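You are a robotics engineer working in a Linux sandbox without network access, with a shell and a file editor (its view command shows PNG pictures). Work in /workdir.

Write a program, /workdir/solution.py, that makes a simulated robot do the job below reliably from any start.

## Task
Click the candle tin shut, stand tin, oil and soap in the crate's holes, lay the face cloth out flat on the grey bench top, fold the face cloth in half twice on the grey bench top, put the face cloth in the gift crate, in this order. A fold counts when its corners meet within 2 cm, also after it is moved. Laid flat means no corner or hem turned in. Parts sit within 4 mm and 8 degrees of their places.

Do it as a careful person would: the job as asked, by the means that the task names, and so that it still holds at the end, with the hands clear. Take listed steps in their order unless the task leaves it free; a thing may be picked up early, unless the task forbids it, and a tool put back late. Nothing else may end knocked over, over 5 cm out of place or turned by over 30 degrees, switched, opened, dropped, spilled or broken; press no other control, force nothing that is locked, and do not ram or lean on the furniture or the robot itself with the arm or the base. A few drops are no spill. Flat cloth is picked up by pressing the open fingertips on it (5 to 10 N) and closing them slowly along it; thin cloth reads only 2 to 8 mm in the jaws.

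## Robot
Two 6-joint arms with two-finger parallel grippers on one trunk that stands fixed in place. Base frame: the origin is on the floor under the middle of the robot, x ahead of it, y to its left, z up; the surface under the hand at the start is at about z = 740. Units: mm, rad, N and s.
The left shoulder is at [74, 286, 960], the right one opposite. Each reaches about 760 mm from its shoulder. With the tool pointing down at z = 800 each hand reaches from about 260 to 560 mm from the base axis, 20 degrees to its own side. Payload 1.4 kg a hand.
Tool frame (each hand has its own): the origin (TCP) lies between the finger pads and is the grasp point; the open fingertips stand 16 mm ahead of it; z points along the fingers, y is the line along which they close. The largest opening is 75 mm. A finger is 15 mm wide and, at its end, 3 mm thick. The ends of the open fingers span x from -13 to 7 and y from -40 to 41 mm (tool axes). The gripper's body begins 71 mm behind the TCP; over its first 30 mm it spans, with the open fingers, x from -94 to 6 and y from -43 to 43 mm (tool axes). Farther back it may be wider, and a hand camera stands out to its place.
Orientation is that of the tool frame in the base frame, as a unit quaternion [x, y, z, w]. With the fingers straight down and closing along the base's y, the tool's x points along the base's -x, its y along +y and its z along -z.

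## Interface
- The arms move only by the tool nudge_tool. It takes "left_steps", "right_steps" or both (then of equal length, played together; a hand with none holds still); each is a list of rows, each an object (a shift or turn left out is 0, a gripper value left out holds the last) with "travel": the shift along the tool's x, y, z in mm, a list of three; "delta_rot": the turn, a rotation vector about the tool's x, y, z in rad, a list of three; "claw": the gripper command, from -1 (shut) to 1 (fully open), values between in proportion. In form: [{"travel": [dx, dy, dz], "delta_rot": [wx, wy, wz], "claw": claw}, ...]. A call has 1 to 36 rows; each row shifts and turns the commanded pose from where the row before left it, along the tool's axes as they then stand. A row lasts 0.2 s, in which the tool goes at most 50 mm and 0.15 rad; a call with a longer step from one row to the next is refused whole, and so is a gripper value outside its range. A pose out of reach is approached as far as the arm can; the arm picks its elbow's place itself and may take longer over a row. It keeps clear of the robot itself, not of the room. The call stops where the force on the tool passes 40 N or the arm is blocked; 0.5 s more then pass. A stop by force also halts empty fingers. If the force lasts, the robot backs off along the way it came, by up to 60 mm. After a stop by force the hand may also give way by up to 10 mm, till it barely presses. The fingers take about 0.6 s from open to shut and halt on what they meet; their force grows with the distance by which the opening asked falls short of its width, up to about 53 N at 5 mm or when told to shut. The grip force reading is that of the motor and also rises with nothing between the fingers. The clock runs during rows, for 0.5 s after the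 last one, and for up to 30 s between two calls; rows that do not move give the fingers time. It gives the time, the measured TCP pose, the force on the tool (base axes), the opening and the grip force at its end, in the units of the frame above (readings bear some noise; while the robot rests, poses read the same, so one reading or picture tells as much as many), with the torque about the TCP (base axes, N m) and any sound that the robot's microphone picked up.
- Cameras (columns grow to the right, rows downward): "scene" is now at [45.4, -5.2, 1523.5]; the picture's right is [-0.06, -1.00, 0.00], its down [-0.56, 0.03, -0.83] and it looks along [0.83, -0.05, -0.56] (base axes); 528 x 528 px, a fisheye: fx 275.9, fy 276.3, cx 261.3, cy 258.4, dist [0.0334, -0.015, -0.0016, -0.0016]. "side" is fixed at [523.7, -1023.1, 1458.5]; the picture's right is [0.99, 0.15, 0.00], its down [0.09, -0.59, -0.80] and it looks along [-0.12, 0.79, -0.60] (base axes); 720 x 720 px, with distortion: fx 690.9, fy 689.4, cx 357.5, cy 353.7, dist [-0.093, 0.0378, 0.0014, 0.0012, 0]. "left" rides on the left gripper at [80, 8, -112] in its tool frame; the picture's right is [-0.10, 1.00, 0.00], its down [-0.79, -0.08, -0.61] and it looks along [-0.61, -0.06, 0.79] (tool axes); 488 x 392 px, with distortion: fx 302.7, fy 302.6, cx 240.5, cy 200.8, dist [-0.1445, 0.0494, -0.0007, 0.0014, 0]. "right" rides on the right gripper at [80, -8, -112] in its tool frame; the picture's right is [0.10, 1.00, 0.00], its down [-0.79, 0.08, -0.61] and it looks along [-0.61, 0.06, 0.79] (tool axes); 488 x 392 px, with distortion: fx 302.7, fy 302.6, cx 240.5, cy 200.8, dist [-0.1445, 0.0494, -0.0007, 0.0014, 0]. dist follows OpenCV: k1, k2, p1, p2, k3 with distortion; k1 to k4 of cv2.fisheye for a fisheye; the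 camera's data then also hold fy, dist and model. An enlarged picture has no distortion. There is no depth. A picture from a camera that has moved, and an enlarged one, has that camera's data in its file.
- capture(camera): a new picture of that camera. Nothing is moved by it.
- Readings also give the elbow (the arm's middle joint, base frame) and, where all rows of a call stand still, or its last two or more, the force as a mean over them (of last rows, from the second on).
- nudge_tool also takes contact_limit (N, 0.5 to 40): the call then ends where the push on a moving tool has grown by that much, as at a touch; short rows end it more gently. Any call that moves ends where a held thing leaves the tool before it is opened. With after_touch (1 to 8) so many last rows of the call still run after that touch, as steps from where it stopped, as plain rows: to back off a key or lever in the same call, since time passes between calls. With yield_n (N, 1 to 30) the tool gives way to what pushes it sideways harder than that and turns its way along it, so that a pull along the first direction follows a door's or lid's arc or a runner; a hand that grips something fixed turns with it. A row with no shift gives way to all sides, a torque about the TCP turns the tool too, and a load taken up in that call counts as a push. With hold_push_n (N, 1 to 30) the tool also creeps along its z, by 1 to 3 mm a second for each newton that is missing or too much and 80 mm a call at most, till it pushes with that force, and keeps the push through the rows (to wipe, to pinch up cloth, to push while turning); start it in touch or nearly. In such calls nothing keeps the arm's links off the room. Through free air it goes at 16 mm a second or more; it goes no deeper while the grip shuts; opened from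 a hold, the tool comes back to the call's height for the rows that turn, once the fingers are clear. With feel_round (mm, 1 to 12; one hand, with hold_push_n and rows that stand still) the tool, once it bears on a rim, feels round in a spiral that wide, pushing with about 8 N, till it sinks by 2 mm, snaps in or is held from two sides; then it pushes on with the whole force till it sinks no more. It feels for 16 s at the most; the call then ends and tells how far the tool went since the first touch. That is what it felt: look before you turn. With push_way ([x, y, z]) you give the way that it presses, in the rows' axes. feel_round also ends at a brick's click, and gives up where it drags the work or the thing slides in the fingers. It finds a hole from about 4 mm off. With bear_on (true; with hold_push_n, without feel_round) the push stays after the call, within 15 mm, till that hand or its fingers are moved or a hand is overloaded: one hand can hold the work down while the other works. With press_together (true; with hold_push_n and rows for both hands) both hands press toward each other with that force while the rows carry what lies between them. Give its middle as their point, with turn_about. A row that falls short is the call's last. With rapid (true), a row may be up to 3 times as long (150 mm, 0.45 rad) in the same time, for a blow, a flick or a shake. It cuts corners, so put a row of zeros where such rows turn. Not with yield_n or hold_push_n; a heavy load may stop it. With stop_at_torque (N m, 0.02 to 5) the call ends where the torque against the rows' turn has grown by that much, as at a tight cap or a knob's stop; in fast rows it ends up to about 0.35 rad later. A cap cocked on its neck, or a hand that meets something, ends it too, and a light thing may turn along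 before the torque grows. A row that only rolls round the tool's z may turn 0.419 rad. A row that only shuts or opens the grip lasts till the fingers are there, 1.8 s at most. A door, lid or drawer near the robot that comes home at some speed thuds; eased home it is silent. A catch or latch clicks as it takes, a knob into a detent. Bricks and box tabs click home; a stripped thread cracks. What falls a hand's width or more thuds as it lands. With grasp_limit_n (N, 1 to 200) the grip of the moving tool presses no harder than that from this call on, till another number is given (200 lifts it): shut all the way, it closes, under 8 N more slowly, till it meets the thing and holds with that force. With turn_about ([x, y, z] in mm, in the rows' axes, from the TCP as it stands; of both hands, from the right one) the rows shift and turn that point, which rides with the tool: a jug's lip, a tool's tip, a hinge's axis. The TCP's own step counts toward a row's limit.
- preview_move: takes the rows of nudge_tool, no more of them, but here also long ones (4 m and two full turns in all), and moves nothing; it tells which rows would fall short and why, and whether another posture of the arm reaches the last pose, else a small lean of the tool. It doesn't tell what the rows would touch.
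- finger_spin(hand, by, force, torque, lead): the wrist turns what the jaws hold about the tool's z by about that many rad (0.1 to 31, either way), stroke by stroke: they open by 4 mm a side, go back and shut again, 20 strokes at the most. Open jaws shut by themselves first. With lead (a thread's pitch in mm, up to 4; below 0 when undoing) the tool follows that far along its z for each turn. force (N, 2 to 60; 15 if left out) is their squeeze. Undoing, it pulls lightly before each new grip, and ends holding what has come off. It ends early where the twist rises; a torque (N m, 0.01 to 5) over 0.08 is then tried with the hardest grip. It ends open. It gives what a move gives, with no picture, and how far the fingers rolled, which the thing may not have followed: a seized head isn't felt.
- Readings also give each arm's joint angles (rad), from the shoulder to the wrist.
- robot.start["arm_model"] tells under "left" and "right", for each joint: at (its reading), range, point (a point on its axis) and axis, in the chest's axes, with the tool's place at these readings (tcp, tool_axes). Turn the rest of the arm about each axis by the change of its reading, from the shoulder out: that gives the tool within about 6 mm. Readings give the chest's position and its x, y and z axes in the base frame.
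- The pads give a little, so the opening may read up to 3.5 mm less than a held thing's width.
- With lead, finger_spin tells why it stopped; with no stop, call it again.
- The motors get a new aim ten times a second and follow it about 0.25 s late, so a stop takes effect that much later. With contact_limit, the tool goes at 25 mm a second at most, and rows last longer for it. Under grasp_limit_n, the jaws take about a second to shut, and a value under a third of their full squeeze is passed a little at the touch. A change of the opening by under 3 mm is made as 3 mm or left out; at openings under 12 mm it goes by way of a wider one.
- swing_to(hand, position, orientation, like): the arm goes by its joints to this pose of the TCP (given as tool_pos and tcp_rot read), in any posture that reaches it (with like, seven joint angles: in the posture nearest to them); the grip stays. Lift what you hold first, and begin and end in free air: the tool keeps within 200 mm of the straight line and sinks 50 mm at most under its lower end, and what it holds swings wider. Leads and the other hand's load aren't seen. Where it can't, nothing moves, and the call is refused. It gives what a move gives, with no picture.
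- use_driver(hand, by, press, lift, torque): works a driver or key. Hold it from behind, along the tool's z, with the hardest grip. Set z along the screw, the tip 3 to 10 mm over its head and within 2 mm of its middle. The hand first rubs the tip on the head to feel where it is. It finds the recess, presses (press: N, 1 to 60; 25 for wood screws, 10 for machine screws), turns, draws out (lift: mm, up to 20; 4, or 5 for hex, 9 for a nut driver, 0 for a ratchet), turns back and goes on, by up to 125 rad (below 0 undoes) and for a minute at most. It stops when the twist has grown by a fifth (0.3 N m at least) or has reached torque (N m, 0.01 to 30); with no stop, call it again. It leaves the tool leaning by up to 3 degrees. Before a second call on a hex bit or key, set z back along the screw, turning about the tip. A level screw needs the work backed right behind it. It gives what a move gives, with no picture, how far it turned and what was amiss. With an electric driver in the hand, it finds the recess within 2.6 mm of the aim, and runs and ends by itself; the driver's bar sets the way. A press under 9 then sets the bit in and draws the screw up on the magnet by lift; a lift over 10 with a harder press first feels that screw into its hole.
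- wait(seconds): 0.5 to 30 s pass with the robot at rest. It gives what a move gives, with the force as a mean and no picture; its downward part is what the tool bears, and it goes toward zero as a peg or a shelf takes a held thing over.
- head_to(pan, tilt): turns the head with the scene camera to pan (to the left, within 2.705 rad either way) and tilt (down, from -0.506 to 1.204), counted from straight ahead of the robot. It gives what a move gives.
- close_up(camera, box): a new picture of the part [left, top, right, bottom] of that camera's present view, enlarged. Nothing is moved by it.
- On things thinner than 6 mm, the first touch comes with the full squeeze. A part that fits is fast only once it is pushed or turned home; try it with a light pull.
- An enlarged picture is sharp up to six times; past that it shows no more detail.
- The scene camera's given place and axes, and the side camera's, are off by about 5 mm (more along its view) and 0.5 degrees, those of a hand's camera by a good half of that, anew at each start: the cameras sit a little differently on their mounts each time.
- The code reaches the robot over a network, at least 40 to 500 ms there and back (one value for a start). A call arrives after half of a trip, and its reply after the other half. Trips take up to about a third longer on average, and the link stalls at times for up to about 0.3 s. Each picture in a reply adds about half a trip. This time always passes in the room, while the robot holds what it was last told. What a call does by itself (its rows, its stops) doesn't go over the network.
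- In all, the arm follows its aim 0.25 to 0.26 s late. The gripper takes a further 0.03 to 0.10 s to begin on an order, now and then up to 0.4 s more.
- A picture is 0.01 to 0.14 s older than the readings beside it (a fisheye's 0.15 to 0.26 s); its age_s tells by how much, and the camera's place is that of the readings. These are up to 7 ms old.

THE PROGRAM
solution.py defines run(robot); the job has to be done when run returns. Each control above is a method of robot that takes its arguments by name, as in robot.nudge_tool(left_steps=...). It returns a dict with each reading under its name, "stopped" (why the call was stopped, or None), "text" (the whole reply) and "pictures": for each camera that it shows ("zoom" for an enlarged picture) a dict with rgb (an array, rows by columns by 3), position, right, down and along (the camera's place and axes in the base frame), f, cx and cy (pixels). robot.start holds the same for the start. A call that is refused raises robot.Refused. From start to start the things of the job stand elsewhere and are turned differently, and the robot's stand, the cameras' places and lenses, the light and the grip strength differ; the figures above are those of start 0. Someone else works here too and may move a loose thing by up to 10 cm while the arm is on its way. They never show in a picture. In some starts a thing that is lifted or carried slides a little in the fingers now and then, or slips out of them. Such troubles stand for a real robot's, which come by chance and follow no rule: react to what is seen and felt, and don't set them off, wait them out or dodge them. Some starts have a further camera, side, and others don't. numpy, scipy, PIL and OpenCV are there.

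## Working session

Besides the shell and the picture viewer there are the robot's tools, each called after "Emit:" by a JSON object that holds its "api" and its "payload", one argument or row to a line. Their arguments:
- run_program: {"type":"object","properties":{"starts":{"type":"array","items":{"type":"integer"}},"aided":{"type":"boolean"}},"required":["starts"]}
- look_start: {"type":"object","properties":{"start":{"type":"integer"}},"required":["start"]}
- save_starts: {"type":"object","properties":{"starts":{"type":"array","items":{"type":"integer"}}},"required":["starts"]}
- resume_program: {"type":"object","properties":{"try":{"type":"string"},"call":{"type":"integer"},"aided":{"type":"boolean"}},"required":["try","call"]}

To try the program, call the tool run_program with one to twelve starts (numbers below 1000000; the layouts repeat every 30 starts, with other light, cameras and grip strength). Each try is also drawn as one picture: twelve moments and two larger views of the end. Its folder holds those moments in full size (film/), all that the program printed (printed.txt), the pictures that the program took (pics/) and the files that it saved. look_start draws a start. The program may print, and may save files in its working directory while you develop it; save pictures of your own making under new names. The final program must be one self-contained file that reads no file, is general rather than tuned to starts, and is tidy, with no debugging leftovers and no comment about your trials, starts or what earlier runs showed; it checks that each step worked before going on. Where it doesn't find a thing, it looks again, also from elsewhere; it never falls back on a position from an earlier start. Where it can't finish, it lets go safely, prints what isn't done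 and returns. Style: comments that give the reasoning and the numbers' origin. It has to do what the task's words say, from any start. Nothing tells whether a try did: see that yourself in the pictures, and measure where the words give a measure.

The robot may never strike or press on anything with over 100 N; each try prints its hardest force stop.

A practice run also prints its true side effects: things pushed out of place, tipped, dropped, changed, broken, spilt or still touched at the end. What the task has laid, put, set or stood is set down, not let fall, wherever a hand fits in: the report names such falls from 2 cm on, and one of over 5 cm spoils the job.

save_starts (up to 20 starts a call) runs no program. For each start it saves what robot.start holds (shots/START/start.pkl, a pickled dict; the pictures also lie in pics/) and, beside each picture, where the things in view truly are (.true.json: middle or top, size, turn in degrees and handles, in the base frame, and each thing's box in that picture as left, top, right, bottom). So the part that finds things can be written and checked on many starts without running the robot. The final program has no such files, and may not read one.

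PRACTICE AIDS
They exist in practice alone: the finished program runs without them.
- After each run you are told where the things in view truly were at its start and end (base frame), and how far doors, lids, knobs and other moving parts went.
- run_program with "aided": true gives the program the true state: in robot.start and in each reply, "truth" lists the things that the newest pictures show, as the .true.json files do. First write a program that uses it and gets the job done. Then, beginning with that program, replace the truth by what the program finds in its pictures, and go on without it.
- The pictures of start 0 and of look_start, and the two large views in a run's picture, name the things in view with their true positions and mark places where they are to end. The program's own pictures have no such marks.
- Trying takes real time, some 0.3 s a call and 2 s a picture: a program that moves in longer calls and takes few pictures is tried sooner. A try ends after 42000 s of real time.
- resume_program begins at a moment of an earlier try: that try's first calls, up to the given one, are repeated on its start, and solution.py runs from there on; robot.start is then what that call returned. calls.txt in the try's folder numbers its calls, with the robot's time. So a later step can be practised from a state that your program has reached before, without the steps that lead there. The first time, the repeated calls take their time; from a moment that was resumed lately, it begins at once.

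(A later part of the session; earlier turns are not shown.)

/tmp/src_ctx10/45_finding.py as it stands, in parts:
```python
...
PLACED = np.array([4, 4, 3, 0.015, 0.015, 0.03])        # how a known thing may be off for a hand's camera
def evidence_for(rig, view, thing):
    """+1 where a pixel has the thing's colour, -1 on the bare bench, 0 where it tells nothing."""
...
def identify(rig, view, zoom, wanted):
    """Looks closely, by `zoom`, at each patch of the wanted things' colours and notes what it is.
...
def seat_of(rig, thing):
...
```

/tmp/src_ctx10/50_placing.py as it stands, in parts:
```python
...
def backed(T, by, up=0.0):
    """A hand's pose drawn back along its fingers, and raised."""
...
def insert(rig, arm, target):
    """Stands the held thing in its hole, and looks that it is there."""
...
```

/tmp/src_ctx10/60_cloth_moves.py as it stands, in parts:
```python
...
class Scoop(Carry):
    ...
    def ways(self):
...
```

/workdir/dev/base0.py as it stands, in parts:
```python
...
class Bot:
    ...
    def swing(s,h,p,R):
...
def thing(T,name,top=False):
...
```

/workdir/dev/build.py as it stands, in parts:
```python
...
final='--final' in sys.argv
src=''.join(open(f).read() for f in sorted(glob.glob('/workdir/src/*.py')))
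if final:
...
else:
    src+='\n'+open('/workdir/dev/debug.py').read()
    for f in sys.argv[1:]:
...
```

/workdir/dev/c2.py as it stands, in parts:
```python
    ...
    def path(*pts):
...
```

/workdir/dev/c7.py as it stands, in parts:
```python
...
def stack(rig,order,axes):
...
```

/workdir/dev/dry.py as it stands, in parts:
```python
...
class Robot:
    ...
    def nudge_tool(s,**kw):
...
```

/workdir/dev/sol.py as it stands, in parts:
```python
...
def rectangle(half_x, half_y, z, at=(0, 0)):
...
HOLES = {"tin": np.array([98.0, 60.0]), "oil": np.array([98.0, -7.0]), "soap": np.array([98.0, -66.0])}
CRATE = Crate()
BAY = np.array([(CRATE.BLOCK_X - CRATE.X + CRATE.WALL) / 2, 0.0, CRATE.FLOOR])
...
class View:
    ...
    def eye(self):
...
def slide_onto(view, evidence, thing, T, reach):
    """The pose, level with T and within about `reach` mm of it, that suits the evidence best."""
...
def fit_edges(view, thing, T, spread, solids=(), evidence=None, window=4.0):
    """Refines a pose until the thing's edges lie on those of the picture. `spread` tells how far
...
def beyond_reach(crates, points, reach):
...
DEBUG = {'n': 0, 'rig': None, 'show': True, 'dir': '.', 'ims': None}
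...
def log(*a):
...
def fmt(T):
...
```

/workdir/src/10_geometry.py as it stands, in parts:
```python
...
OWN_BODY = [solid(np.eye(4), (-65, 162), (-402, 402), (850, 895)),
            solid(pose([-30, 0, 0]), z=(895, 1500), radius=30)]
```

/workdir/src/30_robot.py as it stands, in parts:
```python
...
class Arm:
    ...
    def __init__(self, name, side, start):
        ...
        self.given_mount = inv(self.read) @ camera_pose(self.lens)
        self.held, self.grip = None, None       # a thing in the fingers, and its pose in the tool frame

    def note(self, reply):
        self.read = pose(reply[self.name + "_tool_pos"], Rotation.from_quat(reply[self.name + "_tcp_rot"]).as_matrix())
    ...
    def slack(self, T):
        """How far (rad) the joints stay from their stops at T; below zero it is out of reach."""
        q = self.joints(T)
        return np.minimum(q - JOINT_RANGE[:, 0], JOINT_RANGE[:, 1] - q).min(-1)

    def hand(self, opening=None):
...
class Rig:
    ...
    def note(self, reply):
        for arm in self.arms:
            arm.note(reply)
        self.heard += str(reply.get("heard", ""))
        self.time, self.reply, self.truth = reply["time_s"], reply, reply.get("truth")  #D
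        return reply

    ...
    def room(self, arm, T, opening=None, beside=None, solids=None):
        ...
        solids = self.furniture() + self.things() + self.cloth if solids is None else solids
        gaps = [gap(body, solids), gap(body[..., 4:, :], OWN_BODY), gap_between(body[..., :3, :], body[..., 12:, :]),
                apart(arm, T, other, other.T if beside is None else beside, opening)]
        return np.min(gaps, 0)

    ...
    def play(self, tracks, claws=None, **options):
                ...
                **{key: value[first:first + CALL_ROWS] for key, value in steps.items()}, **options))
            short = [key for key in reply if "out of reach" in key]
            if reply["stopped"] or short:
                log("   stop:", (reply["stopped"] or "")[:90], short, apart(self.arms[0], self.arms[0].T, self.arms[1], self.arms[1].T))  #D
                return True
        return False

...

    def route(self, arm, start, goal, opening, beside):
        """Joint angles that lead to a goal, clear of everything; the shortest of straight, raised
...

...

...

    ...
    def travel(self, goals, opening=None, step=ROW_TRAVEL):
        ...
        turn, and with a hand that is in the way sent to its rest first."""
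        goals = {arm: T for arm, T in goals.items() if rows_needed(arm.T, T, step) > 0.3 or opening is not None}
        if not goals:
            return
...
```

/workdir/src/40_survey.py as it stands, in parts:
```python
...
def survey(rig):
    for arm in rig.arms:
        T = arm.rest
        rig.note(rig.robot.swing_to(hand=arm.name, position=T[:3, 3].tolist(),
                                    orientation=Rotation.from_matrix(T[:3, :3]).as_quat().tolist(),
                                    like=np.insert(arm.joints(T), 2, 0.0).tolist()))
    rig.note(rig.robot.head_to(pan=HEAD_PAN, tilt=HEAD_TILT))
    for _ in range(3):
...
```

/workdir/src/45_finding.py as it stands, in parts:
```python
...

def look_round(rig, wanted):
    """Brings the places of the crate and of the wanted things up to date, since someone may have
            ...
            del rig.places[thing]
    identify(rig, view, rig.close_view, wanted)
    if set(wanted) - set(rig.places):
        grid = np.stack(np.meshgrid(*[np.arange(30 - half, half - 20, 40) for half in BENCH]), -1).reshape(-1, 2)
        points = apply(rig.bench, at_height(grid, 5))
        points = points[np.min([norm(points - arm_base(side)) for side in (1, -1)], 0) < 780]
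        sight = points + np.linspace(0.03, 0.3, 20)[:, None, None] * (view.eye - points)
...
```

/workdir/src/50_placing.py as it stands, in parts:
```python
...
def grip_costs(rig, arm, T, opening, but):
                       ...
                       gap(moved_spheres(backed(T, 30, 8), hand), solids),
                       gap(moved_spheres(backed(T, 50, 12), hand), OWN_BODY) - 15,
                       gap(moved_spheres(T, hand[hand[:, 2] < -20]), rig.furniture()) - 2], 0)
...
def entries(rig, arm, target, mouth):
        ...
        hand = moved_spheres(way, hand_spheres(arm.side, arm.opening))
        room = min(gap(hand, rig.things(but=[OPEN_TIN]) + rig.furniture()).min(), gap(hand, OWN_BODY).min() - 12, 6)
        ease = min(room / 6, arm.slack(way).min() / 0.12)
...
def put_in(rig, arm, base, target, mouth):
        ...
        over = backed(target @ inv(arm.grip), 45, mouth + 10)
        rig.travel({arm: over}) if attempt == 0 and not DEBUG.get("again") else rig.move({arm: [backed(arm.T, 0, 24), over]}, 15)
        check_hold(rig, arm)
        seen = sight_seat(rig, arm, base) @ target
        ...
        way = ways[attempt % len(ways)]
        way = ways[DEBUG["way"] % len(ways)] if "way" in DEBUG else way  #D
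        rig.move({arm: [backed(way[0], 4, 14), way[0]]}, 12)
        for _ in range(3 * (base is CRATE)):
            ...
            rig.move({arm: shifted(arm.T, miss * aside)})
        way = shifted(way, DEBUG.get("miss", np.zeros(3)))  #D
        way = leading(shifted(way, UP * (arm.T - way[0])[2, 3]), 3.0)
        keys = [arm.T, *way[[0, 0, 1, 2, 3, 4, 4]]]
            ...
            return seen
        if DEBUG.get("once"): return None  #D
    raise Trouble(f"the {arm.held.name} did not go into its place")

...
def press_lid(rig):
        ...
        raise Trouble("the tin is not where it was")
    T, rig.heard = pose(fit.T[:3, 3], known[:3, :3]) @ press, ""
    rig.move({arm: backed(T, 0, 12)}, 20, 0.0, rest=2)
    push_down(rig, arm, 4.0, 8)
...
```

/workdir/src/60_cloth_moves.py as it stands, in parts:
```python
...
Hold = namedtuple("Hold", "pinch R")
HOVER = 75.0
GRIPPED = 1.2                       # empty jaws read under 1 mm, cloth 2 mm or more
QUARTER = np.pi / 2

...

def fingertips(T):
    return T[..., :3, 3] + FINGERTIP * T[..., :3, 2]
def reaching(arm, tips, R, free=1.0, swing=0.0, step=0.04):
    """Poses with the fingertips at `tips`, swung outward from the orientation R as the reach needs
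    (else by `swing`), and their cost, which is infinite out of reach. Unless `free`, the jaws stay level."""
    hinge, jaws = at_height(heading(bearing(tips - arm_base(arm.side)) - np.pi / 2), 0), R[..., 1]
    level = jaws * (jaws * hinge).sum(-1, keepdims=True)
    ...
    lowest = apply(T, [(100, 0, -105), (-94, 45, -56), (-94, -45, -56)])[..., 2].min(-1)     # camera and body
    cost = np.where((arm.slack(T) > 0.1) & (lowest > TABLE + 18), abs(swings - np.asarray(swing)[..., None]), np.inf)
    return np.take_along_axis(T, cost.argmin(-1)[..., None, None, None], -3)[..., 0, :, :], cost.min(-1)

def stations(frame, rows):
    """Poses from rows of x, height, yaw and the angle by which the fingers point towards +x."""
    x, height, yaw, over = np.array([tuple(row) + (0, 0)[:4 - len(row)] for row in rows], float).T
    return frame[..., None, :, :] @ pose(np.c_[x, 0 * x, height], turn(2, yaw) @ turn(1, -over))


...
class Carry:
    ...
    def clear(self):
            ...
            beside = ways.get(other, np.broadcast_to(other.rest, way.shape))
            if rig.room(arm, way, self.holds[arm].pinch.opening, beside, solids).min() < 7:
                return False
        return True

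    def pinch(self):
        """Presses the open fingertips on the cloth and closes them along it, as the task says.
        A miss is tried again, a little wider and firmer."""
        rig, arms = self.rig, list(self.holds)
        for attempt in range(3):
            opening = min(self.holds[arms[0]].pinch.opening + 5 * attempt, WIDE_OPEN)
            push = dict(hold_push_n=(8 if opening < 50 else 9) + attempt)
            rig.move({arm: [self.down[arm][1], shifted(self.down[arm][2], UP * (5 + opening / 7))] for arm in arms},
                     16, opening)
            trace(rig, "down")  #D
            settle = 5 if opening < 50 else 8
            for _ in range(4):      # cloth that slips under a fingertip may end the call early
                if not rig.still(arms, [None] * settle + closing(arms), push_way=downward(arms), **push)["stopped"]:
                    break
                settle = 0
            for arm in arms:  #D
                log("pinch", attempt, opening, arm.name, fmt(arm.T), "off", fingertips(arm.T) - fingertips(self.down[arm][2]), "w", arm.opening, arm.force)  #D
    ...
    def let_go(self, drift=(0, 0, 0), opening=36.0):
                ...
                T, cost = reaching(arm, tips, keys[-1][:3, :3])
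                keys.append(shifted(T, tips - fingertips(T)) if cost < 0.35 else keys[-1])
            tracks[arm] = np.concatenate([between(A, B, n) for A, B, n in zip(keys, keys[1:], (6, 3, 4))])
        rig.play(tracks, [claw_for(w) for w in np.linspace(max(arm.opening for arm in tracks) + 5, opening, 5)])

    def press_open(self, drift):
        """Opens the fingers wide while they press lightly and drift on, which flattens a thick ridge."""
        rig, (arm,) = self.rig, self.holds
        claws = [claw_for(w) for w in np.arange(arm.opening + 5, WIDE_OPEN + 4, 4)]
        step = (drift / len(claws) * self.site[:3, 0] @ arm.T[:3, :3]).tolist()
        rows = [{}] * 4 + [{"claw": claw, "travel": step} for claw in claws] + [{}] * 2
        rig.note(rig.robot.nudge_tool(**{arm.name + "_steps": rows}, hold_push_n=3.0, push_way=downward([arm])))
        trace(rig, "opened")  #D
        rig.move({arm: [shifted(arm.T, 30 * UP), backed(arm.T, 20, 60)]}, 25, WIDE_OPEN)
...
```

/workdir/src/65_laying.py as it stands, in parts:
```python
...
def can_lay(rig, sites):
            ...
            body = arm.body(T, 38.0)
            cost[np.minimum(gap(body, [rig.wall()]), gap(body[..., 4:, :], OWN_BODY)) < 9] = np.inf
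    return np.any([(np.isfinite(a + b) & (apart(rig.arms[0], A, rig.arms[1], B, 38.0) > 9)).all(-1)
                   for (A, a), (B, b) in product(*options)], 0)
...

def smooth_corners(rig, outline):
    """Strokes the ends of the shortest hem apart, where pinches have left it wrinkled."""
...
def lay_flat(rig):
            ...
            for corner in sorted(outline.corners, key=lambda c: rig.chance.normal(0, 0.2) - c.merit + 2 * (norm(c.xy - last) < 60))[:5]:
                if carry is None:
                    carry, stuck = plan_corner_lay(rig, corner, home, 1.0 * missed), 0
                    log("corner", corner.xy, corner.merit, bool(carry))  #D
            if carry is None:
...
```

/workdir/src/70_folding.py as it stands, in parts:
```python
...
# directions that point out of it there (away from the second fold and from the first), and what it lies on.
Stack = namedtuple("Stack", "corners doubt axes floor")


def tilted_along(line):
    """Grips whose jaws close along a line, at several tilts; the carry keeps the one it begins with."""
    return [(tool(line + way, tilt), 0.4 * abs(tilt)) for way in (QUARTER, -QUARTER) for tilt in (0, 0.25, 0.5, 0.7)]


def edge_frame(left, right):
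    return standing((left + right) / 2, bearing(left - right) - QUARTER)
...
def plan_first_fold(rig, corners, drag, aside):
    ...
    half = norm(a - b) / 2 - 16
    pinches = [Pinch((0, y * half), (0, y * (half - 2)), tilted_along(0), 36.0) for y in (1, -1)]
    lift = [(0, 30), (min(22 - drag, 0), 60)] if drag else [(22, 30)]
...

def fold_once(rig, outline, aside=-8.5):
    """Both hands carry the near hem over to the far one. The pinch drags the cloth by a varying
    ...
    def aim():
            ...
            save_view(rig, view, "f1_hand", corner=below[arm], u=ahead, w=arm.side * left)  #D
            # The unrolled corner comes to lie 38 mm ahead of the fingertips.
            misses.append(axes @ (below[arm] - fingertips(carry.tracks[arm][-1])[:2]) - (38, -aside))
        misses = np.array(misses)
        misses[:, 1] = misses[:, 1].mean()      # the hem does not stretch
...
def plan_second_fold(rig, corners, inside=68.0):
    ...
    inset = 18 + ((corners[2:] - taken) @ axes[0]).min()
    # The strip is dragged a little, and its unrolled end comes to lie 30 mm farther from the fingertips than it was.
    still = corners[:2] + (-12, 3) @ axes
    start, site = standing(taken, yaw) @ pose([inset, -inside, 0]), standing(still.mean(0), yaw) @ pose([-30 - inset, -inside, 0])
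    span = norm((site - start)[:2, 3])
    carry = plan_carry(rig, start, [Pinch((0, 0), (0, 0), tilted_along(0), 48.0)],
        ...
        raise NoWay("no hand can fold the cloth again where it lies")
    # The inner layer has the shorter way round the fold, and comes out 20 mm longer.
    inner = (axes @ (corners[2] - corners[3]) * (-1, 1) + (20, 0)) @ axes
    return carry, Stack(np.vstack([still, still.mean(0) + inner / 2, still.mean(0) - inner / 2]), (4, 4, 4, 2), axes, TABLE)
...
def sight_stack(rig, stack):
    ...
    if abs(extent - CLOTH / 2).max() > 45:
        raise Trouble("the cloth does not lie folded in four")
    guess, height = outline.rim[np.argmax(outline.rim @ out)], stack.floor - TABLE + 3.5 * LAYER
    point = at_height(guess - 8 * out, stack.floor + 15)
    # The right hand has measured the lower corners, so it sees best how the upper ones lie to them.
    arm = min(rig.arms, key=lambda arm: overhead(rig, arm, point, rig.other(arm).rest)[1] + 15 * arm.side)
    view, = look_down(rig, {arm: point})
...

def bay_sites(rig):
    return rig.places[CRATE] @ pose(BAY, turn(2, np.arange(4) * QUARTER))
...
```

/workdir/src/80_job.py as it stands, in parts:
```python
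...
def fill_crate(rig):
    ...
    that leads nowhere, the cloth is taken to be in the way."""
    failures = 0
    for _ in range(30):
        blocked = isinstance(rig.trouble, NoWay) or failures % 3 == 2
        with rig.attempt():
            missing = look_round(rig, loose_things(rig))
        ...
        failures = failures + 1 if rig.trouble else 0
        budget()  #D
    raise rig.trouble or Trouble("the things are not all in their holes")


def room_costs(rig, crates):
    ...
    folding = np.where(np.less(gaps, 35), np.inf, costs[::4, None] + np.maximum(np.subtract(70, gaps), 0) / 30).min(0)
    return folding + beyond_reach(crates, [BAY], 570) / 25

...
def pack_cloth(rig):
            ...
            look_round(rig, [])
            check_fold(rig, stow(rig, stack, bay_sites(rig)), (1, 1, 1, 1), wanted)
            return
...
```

```bash
cd /workdir && cp -r src /tmp/src_batchA && cat dev/ed.py && cat > /tmp/e.py <<'EOF'
import sys; sys.path.insert(0,'/workdir/dev')
from ed import *
def S(f,a,b):
    p='/workdir/src/'+f; s=open(p).read(); assert s.count(a)==1,(f,s.count(a),a[:60]); open(p,'w').write(s.replace(a,b))
# --- keep-out
S('10_geometry.py','''            solid(pose([-30, 0, 0]), z=(895, 1500), radius=30)]
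''','''            solid(pose([-30, 0, 0]), z=(895, 1500), radius=30)]
# It halts a hand 25 to 42 mm before it meets the plate or an arm's foot, as preview_move tells.
KEEP_OUT = [solid(np.eye(4), (-65, 157), (-414, 414), (825, 920), 30), OWN_BODY[1],
            *(solid(pose(arm_base(side)), z=(-110, 40), radius=75) for side in (1, -1))]
''')
S('30_robot.py','gap(body[..., 4:, :], OWN_BODY), gap_between(body[..., :3, :], body[..., 12:, :]),\n                apart(','gap(body[..., 4:, :], KEEP_OUT),\n                gap_between(body[..., :3, :], body[..., 12:, :]),\n                apart(')
S('50_placing.py','gap(moved_spheres(backed(T, 50, 12), hand), OWN_BODY) - 15,','gap(moved_spheres(backed(T, 50, 12), hand), KEEP_OUT),')
S('50_placing.py','gap(hand, OWN_BODY).min() - 12, 6)','gap(hand, KEEP_OUT).min() + 4, 6)')
# --- refused poses, recovery
S('30_robot.py','''        self.held, self.grip = None, None       # a thing in the fingers, and its pose in the tool frame
''','''        self.held, self.grip = None, None       # a thing in the fingers, and its pose in the tool frame
        self.balks, self.limits = 0, []         # calls in a row that fell short, and the joint angles where any did
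''')
S('30_robot.py','''        """How far (rad) the joints stay from their stops at T; below zero it is out of reach."""
        q = self.joints(T)
        return np.minimum(q - JOINT_RANGE[:, 0], JOINT_RANGE[:, 1] - q).min(-1)
''','''        """How far (rad) the joints stay at T from their stops, and from postures at which the arm
        has fallen short; below zero it is out of reach."""
        q = self.joints(T)
        stops = np.minimum(q - JOINT_RANGE[:, 0], JOINT_RANGE[:, 1] - q).min(-1)
        return np.min([stops] + [2 * (abs(q - limit).max(-1) - 0.15) for limit in self.limits], 0)
''')
S('30_robot.py','''            short = [key for key in reply if "out of reach" in key]
            if reply["stopped"] or short:
                log("   stop:", (reply["stopped"] or "")[:90], short, apart(self.arms[0], self.arms[0].T, self.arms[1], self.arms[1].T))  #D
''','''            for arm in tracks:
                arm.balks = (arm.balks + 1) * any(key.startswith(arm.name + " hand out of reach") for key in reply)
                arm.limits += [arm.joints(arm.T)] * (arm.balks > 0)
            if reply["stopped"] or any(arm.balks for arm in tracks):
                log("   stop:", (reply["stopped"] or "")[:90], [(a.name, a.balks, fmt(a.T), reply[a.name + "_joint angles"], self.room(a, a.T)) for a in tracks])  #D
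''')
S('30_robot.py','''    def route(self, arm, start, goal, opening, beside):''','''    def swing(self, arm, T):
        """Goes to a pose by the joints, into the usual posture, with no regard for the room."""
        self.note(self.robot.swing_to(hand=arm.name, position=T[:3, 3].tolist(),
                                      orientation=Rotation.from_matrix(T[:3, :3]).as_quat().tolist(),
                                      like=np.insert(arm.joints(T), 2, 0.0).tolist()))

    def unjam(self, arm):
        """An arm that keeps falling short may be caught in another posture: it is swung up and out of that."""
        self.move({arm: shifted(arm.T, UP * 60)}, 20)
        way, arm.balks = bearing(arm.T[:3, 3] - arm_base(arm.side)), 0
        self.swing(arm, pose(arm_base(arm.side) + at_height(350 * heading(way), 0), tool(way)))

    def route(self, arm, start, goal, opening, beside):''')
S('30_robot.py','''        goals = {arm: T for arm, T in goals.items() if rows_needed(arm.T, T, step) > 0.3 or opening is not None}
''','''        for arm in self.arms:
            if arm.balks > 1:
                self.unjam(arm)
        goals = {arm: T for arm, T in goals.items() if rows_needed(arm.T, T, step) > 0.3 or opening is not None}
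''')
S('40_survey.py','''        T = arm.rest
        rig.note(rig.robot.swing_to(hand=arm.name, position=T[:3, 3].tolist(),
                                    orientation=Rotation.from_matrix(T[:3, :3]).as_quat().tolist(),
                                    like=np.insert(arm.joints(T), 2, 0.0).tolist()))
''','''        rig.swing(arm, arm.rest)
''')
# --- seats
S('45_finding.py','''def look_round(rig, wanted):''','''def shows_in_hole(rig, thing):
    """Whether the head sees a thing standing in its hole. Its share of matching edges and half
    that of its colour come to over 0.7 for a filled hole, and to under 0.57 for an empty one."""
    seat = seat_of(rig, thing)
    view = rig.close_view(seat[:3, 3], 200)
    colour = slide_onto(view, evidence_for(rig, view, thing), thing, seat, 6)[1]
    fit = fit_edges(view, thing, seat, PLACED / 2, rig.things(but=[thing]), None, 3)
    log("in hole", thing.name, fit.share, colour)  #D
    return fit.share + colour / 2 > 0.6 and norm((fit.T - seat)[:3, 3]) < 6


def look_round(rig, wanted):''')
S('45_finding.py','''    identify(rig, view, rig.close_view, wanted)
    if set(wanted) - set(rig.places):
''','''    identify(rig, view, rig.close_view, wanted)
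    rig.places.update({thing: seat_of(rig, thing) for thing in wanted
                       if thing.name in HOLES and thing not in rig.places and shows_in_hole(rig, thing)})
    if set(wanted) - set(rig.places):
''')
S('50_placing.py','''        rig.travel({arm: over}) if attempt == 0 and not DEBUG.get("again") else rig.move({arm: [backed(arm.T, 0, 24), over]}, 15)
''','''        if attempt:
            rig.move({arm: [backed(arm.T, 0, 24), over]}, 15)
        else:
            rig.travel({arm: over})
''')
S('50_placing.py','''        way = ways[DEBUG["way"] % len(ways)] if "way" in DEBUG else way  #D
''','')
S('50_placing.py','''        way = shifted(way, DEBUG.get("miss", np.zeros(3)))  #D
''','')
S('50_placing.py','''        if DEBUG.get("once"): return None  #D
''','')
S('50_placing.py','''    T, rig.heard = pose(fit.T[:3, 3], known[:3, :3]) @ press, ""
''','''    T = pose(fit.T[:3, 3], known[:3, :3]) @ press
''')
# --- cloth moves
S('60_cloth_moves.py','''    (else by `swing`), and their cost, which is infinite out of reach. Unless `free`, the jaws stay level."""''',
'''    (else by `swing`), and their cost, which is infinite out of reach. Unless `free`, the jaws stay
    level, and the arm keeps 20 mm of its stretch in hand, so that it can push."""''')
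S('60_cloth_moves.py','''    cost = np.where((arm.slack(T) > 0.1) & (lowest > TABLE + 18), abs(swings - np.asarray(swing)[..., None]), np.inf)
''','''    bent = arm.joints(T)[..., 2] > 0.8 - 0.22 * np.asarray(free)[..., None]
    cost = abs(swings - np.asarray(swing)[..., None])
    cost = np.where((arm.slack(T) > 0.1) & bent & (lowest > TABLE + 18), cost, np.inf)
''')
S('60_cloth_moves.py','''    """Poses from rows of x, height, yaw and the angle by which the fingers point towards +x."""
    x, height, yaw, over = np.array([tuple(row) + (0, 0)[:4 - len(row)] for row in rows], float).T
    return frame[..., None, :, :] @ pose(np.c_[x, 0 * x, height], turn(2, yaw) @ turn(1, -over))
''','''    """Poses in a frame, from rows of x and height, and perhaps yaw and y."""
    x, height, yaw, y = np.array([tuple(row) + (0, 0)[:4 - len(row)] for row in rows], float).T
    return frame[..., None, :, :] @ pose(np.c_[x, y, height], turn(2, yaw))
''')
S('60_cloth_moves.py','''            if rig.room(arm, way, self.holds[arm].pinch.opening, beside, solids).min() < 7:
                return False
''','''            if rig.room(arm, way, self.holds[arm].pinch.opening, beside, solids).min() < 7:
                return False
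            if gap(arm.body(way[-1]), [rig.wall()]) < WALL_ROOM:
                return False
''')
S('60_cloth_moves.py','''HOVER = 75.0
''','''HOVER = 75.0
WALL_ROOM = 33.0                    # at a carry's end, for correcting the aim and letting go
''')
S('60_cloth_moves.py','''    def pinch(self):
        """Presses the open fingertips on the cloth and closes them along it, as the task says.
        A miss is tried again, a little wider and firmer."""
''','''    def gather(self, arms, settle, push):
        """Presses the open fingertips on the cloth and closes them along it, as the task says."""
        for _ in range(4):          # cloth that slips under a fingertip may end the call early
            reply = self.rig.still(arms, [None] * settle + closing(arms), push_way=downward(arms), hold_push_n=push)
            if reply["stopped"]: log("   gather stop:", reply["stopped"][:100], [fmt(a.T) for a in arms])  #D
            if max(norm(fingertips(arm.T) - fingertips(self.down[arm][2])) for arm in arms) > 32:
                raise Trouble("the fingertips slid off their spot on the cloth")
            if not reply["stopped"]:
                return
            settle = 0

    def pinch(self):
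        """Hands that push the same way pinch together. A miss is tried again, a little wider and firmer."""
''')
S('60_cloth_moves.py','''            push = dict(hold_push_n=(8 if opening < 50 else 9) + attempt)
''','')
S('60_cloth_moves.py','''            settle = 5 if opening < 50 else 8
            for _ in range(4):      # cloth that slips under a fingertip may end the call early
                if not rig.still(arms, [None] * settle + closing(arms), push_way=downward(arms), **push)["stopped"]:
                    break
                settle = 0
''','''            settle, push = (5, 8) if opening < 50 else (8, 9)
            alike = norm(arms[0].T[2, :3] - arms[-1].T[2, :3]) < 0.35
            for group in [arms] if alike else [[arm] for arm in arms]:
                self.gather(group, settle, push + attempt)
''')
S('60_cloth_moves.py','''                keys.append(shifted(T, tips - fingertips(T)) if cost < 0.35 else keys[-1])
''','''                T = shifted(T, tips - fingertips(T))
                keys.append(T if cost < 0.35 and gap(arm.body(T), [rig.wall(), *KEEP_OUT[:1]]) > 5 else keys[-1])
''')
S('60_cloth_moves.py','''    def press_open(self, drift):
        """Opens the fingers wide while they press lightly and drift on, which flattens a thick ridge."""
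        rig, (arm,) = self.rig, self.holds
        claws = [claw_for(w) for w in np.arange(arm.opening + 5, WIDE_OPEN + 4, 4)]
        step = (drift / len(claws) * self.site[:3, 0] @ arm.T[:3, :3]).tolist()
        rows = [{}] * 4 + [{"claw": claw, "travel": step} for claw in claws] + [{}] * 2
        rig.note(rig.robot.nudge_tool(**{arm.name + "_steps": rows}, hold_push_n=3.0, push_way=downward([arm])))
''','''    def press_open(self):
        """Opens the fingers wide while they press lightly, which flattens a thick ridge."""
        rig, (arm,) = self.rig, self.holds
        claws = [claw_for(w) for w in np.arange(arm.opening + 5, WIDE_OPEN + 4, 4)]
        rig.still([arm], [None] * 4 + claws + [None] * 2, hold_push_n=3.0, push_way=downward([arm]))
''')
S('65_laying.py','''            cost[np.minimum(gap(body, [rig.wall()]), gap(body[..., 4:, :], OWN_BODY)) < 9] = np.inf
''','''            cost[(gap(body, [rig.wall()]) < (9, WALL_ROOM + 2)) | (gap(body[..., 4:, :], KEEP_OUT) < 9)] = np.inf
''')
S('65_laying.py','''def smooth_corners(rig, outline):''','''def plan_fetch(rig, outline, home):
    """Where no corner is to be had, as in the crate, one hand takes the cloth by its middle and
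    sets it down in the open. The fingertips begin above a stack of four layers."""
    start = standing(outline.centre, yaw_of(rig.places[CRATE]), TABLE + 17)
    sites = free_sites(rig, rectangle(100, 100, 0)[:, :2], [(140, -60), (140, 60)], home)
    costs = norm(sites[:, :2, 3] - home) / 100 + 0.2 * abs(wrap(yaw_of(sites) - yaw_of(start)))
    best = np.argsort(costs)[:200]
    return plan_carry(rig, start, [Pinch((0, 0), (0, 0), tilted_along(0) + tilted_along(QUARTER), 65.0)],
                      [(0, 40), (0, 270)], sites[best], costs[best], [(60, 280), (50, 110), (0, 30)])


def smooth_corners(rig, outline):''')
S('65_laying.py','''            if carry is None:
                break
            log_carry''','''            carry = carry or plan_fetch(rig, outline, home)
            if carry is None:
                break
            log_carry''')
S('70_folding.py','''def tilted_along(line):
    """Grips whose jaws close along a line, at several tilts; the carry keeps the one it begins with."""
    return [(tool(line + way, tilt), 0.4 * abs(tilt)) for way in (QUARTER, -QUARTER) for tilt in (0, 0.25, 0.5, 0.7)]


''','')
S('60_cloth_moves.py','''def fingertips(T):''','''def tilted_along(line):
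    """Grips whose jaws close along a line, at several tilts; the carry keeps the one it begins with."""
    return [(tool(line + way, tilt), 0.4 * abs(tilt)) for way in (QUARTER, -QUARTER) for tilt in (0, 0.25, 0.5, 0.7)]


def fingertips(T):''')
# --- folds
S('70_folding.py','(0, y * (half - 2))','(0, y * (half - 4))')
S('70_folding.py','aside=-8.5','aside=-7.5')
S('70_folding.py','''            # The unrolled corner comes to lie 38 mm ahead of the fingertips.
            misses.append(axes @ (below[arm] - fingertips(carry.tracks[arm][-1])[:2]) - (38, -aside))
''','''            # The unrolled corner comes to lie about 40 mm ahead of the fingertips.
            misses.append(axes @ (below[arm] - fingertips(carry.tracks[arm][-1])[:2]) - (39.5 + 1.5 * arm.side, -aside))
''')
S('70_folding.py','''    # The strip is dragged a little, and its unrolled end comes to lie 30 mm farther from the fingertips than it was.
    still = corners[:2] + (-12, 3) @ axes
    start, site = standing(taken, yaw) @ pose([inset, -inside, 0]), standing(still.mean(0), yaw) @ pose([-30 - inset, -inside, 0])
''','''    # The strip is dragged a little, and its unrolled end comes to lie 27 mm farther from the
    # fingertips than it was. It is aimed 4 mm aside, since the top layer creeps out when it is stowed.
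    still = corners[:2] - 9.5 * axes[0]
    start = standing(taken, yaw) @ pose([inset, -inside, 0])
    site = standing(still.mean(0), yaw) @ pose([-27 - inset, -4 - inside, 0])
''')
S('70_folding.py','''    # The inner layer has the shorter way round the fold, and comes out 20 mm longer.
    inner = (axes @ (corners[2] - corners[3]) * (-1, 1) + (20, 0)) @ axes''','''    # The inner layer has the shorter way round the fold, and comes out 21 mm longer.
    inner = (axes @ (corners[2] - corners[3]) * (-1, 1) + (21, 0)) @ axes''')
S('70_folding.py','''        raise Trouble("the cloth does not lie folded in four")
''','''        raise Trouble("the cloth does not lie folded in four")
    within_crate = abs(apply(inv(rig.places[CRATE]), at_height(outline.rim, 0))[:, :2]) < (CRATE.X, CRATE.Y)
    if stack.floor > TABLE + 1 and not within_crate.all():
        raise Trouble("the cloth does not lie within the crate")
''')
p='/workdir/src/70_folding.py'; s=open(p).read(); i=s.index('def bay_sites(rig):')
open(p,'w').write(s[:i]+'''def plan_stow(rig, stack):
    """One wide pinch takes all four layers, in a ridge along the second fold, and their open end
    hangs down by 73 mm. Lowered like that, its bottom layer would be tucked under. So it is let
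    down outside the crate and drawn in over the wall, which turns it outward."""
    start = standing(stack.corners.mean(0) - (95, 66) @ stack.axes, bearing(stack.axes[0]), stack.floor + 12)
    sites = rig.places[CRATE] @ pose(BAY, turn(2, np.arange(1, 4) * QUARTER)) @ pose([-20, 0, 0])
    lay = [(x, height, 0, x / 13) for x, height in
           [(132, 180)] * 3 + [(132, 102), (108, 80), (60, 58), (42, 46), (25, 35), (12, 27), (0, 22)]]
    return plan_carry(rig, start, [Pinch((0, 0), (0, 0), tilted_along(0), WIDE_OPEN)], [(0, 40), (10, 175)],
                      sites, 0.05 * abs(wrap(yaw_of(sites) - yaw_of(start))), lay)


def stow(rig, stack):
    """Puts the folded cloth in the crate's bay, and gives the Stack to be expected there."""
    carry = plan_stow(rig, stack)
    if carry is None:
        raise NoWay("no hand can carry the folded cloth to the crate")
    watch(rig, carry, "st", carry.start)  #D
    carry.run().press_open()
    moved = carry.site @ inv(carry.start)
    corners = apply(moved, at_height(stack.corners + SETTLING @ stack.axes, 0))[:, :2]
    return Stack(corners, (5, 5, 5, 2), stack.axes @ moved[:2, :2].T, carry.site[2, 3])
''')
S('70_folding.py','''Stack = namedtuple("Stack", "corners doubt axes floor")
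''','''Stack = namedtuple("Stack", "corners doubt axes floor")
SETTLING = np.array([(-2, -7), (0, -7), (5, -7), (0, 0)])      # how hanging from a pinch shifts its corners
''')
S('80_job.py','stow(rig, stack, bay_sites(rig))','stow(rig, stack)')
S('80_job.py','beyond_reach(crates, [BAY], 570) / 25','beyond_reach(crates, [BAY], 500) / 20')
S('80_job.py','''    failures = 0
    for _ in range(30):
        blocked = isinstance(rig.trouble, NoWay) or failures % 3 == 2
''','''    failures = setbacks = 0
    for _ in range(30):
        blocked, missing = isinstance(rig.trouble, NoWay) or failures % 3 == 2, []
''')
S('80_job.py','''        budget()  #D
    raise rig.trouble or Trouble("the things are not all in their holes")
''','''        setbacks += bool(rig.trouble) + 2 * bool(missing)
        budget()  #D
        if setbacks > 14:
            break
    raise rig.trouble or Trouble(f"the {missing[0].name} is nowhere to be seen" if missing else "nothing helped")
''')
EOF
python3 /tmp/e.py && python3 dev/build.py --lib && python3 dev/names.py; sed -n '/^def calibrate/,$p' src/40_survey.py
```

```text
def sub(f,a,b,n=1):
    f='/workdir/'+f; s=open(f).read(); assert s.count(a)>=1,(f,a); open(f,'w').write(s.replace(a,b) if n==0 else s.replace(a,b,n))
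def cut(f,a,b,new):
    """replace from the start of a up to the start of b (None: the end)"""
    f='/workdir/'+f; s=open(f).read(); i=s.index(a); j=len(s) if b is None else s.index(b,i+1); open(f,'w').write(s[:i]+new+s[j:])
/workdir/dev/sol.py 2882 lines
unused globals ['checkpoint', 'restore', 'side_shot']
long lines 61 lines 2841
def calibrate(rig):
    """The hands are truly some mm and degrees from where they read, so each looks at the crate
    from several poses, as the head camera does, and the errors are worked out from that."""
    fit, view = find_crate(rig, ANYHOW)
    head_sight, sights = sight_of(view, fit, ARM_PLAY / 5), {arm: [] for arm in rig.arms}
    rig.places[CRATE] = standing(fit.T[:2, 3], yaw_of(fit.T))
    misfit = adjust(rig, head_sight, sights)
    for arm in rig.arms:
        for goal in viewpoints(rig, arm, 5):
            rig.travel({arm: goal}, WIDE_OPEN)
            view = rig.hand_view(arm)
            rays = fingertip_rays(view, arm)
            T = turned_onto_crate(view, rig.places[CRATE], 25 if sights[arm] else 70)
            view = rig.hand_view(arm, view.box(apply(T, CRATE.middle), 210))
            fit = fit_edges(view, CRATE, T, ANYHOW, rig.things(but=[CRATE]), wood_evidence(view, 80), 13)
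            log("sight", arm.name, fmt(arm.T), "crate", fmt(fit.T), fit.share, norm(rays))  #D
            if fit.share > 0.55:
                sights[arm].append((arm.read, rays) + sight_of(view, fit, ARM_PLAY))
                misfit = adjust(rig, head_sight, sights)
        rig.park(arm)
    DEBUG["sights"] = (head_sight, [sights[a] for a in rig.arms], rig.head_picture, [a.given_mount for a in rig.arms])  #D
    before = rig.places[CRATE]
    track_crate(rig)        # someone may have moved it meanwhile
    if misfit > 3 or min(map(len, sights.values())) < 3 or norm((rig.places[CRATE] - before)[:3, 3]) > 3:
        raise Trouble("the hands' sights of the crate do not agree")


def survey(rig):
    for arm in rig.arms:
        rig.swing(arm, arm.rest)
    rig.note(rig.robot.head_to(pan=HEAD_PAN, tilt=HEAD_TILT))
    for _ in range(3):
        with rig.attempt():
            rig.note(rig.robot.wait(seconds=0.5))       # the fisheye's picture is up to 0.26 s old
            rig.bench = find_bench(rig.overview())
            calibrate(rig)
            rig.bench = find_bench(rig.overview())
            return
        rig.park()
    raise rig.trouble
```

```bash
cd /workdir; ls; ls src dev | head -150; wc -l src/*
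```

```text
dbg
dev
pics
runs
shots
solution.py
src
start0
dev:
a1.py
b1.py
base0.py
build.py
bx.py
c0.py
c1.py
c10.py
c11.py
c2.py
c3.py
c4.py
c5.py
c6.py
c7.py
c8.py
c9.py
cal.pkl
cm.py
common.py
cv1.py
cv2_.py
debug.py
dm.py
dry.py
e1.py
e2.py
e3.py
e4.py
e5.py
ed.py
f1.py
f2.py
f3.py
f4.py
f5.py
fit0.py
fit1.py
fit2.py
fx.py
g1.py
g2.py
g3.py
g4.py
h0.py
hs.py
k1.py
k2.py
kin0.py
layouts.py
lg.sh
locks
m1.png
m2.png
m3.png
mc.py
mock.py
mont.py
names.py
old_folds.py
p1.py
r1.py
r2.py
s1.py
s1p.py
shape.py
sol.py
summ.py
t1.py
t2.py
t3.py
t4.py
t5.py
t6.py
t7.py
t_ik.py
top.py
util.py
v1.py
v2.py
v3.py
v4.py
v5.py
x1.py
y1.py
y2.py
y3.py
y4.py
y5.py
y6.py
y7.py
y8.py
z1.py
z2.py

src:
10_geometry.py
15_things.py
20_camera.py
30_robot.py
40_survey.py
45_finding.py
50_placing.py
52_crate.py
55_cloth_sight.py
60_cloth_moves.py
65_laying.py
70_folding.py
80_job.py
   256 src/10_geometry.py
    93 src/15_things.py
   313 src/20_camera.py
   327 src/30_robot.py
   173 src/40_survey.py
   163 src/45_finding.py
   322 src/50_placing.py
   135 src/52_crate.py
   206 src/55_cloth_sight.py
   266 src/60_cloth_moves.py
   176 src/65_laying.py
   178 src/70_folding.py
   149 src/80_job.py
  2757 total
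```

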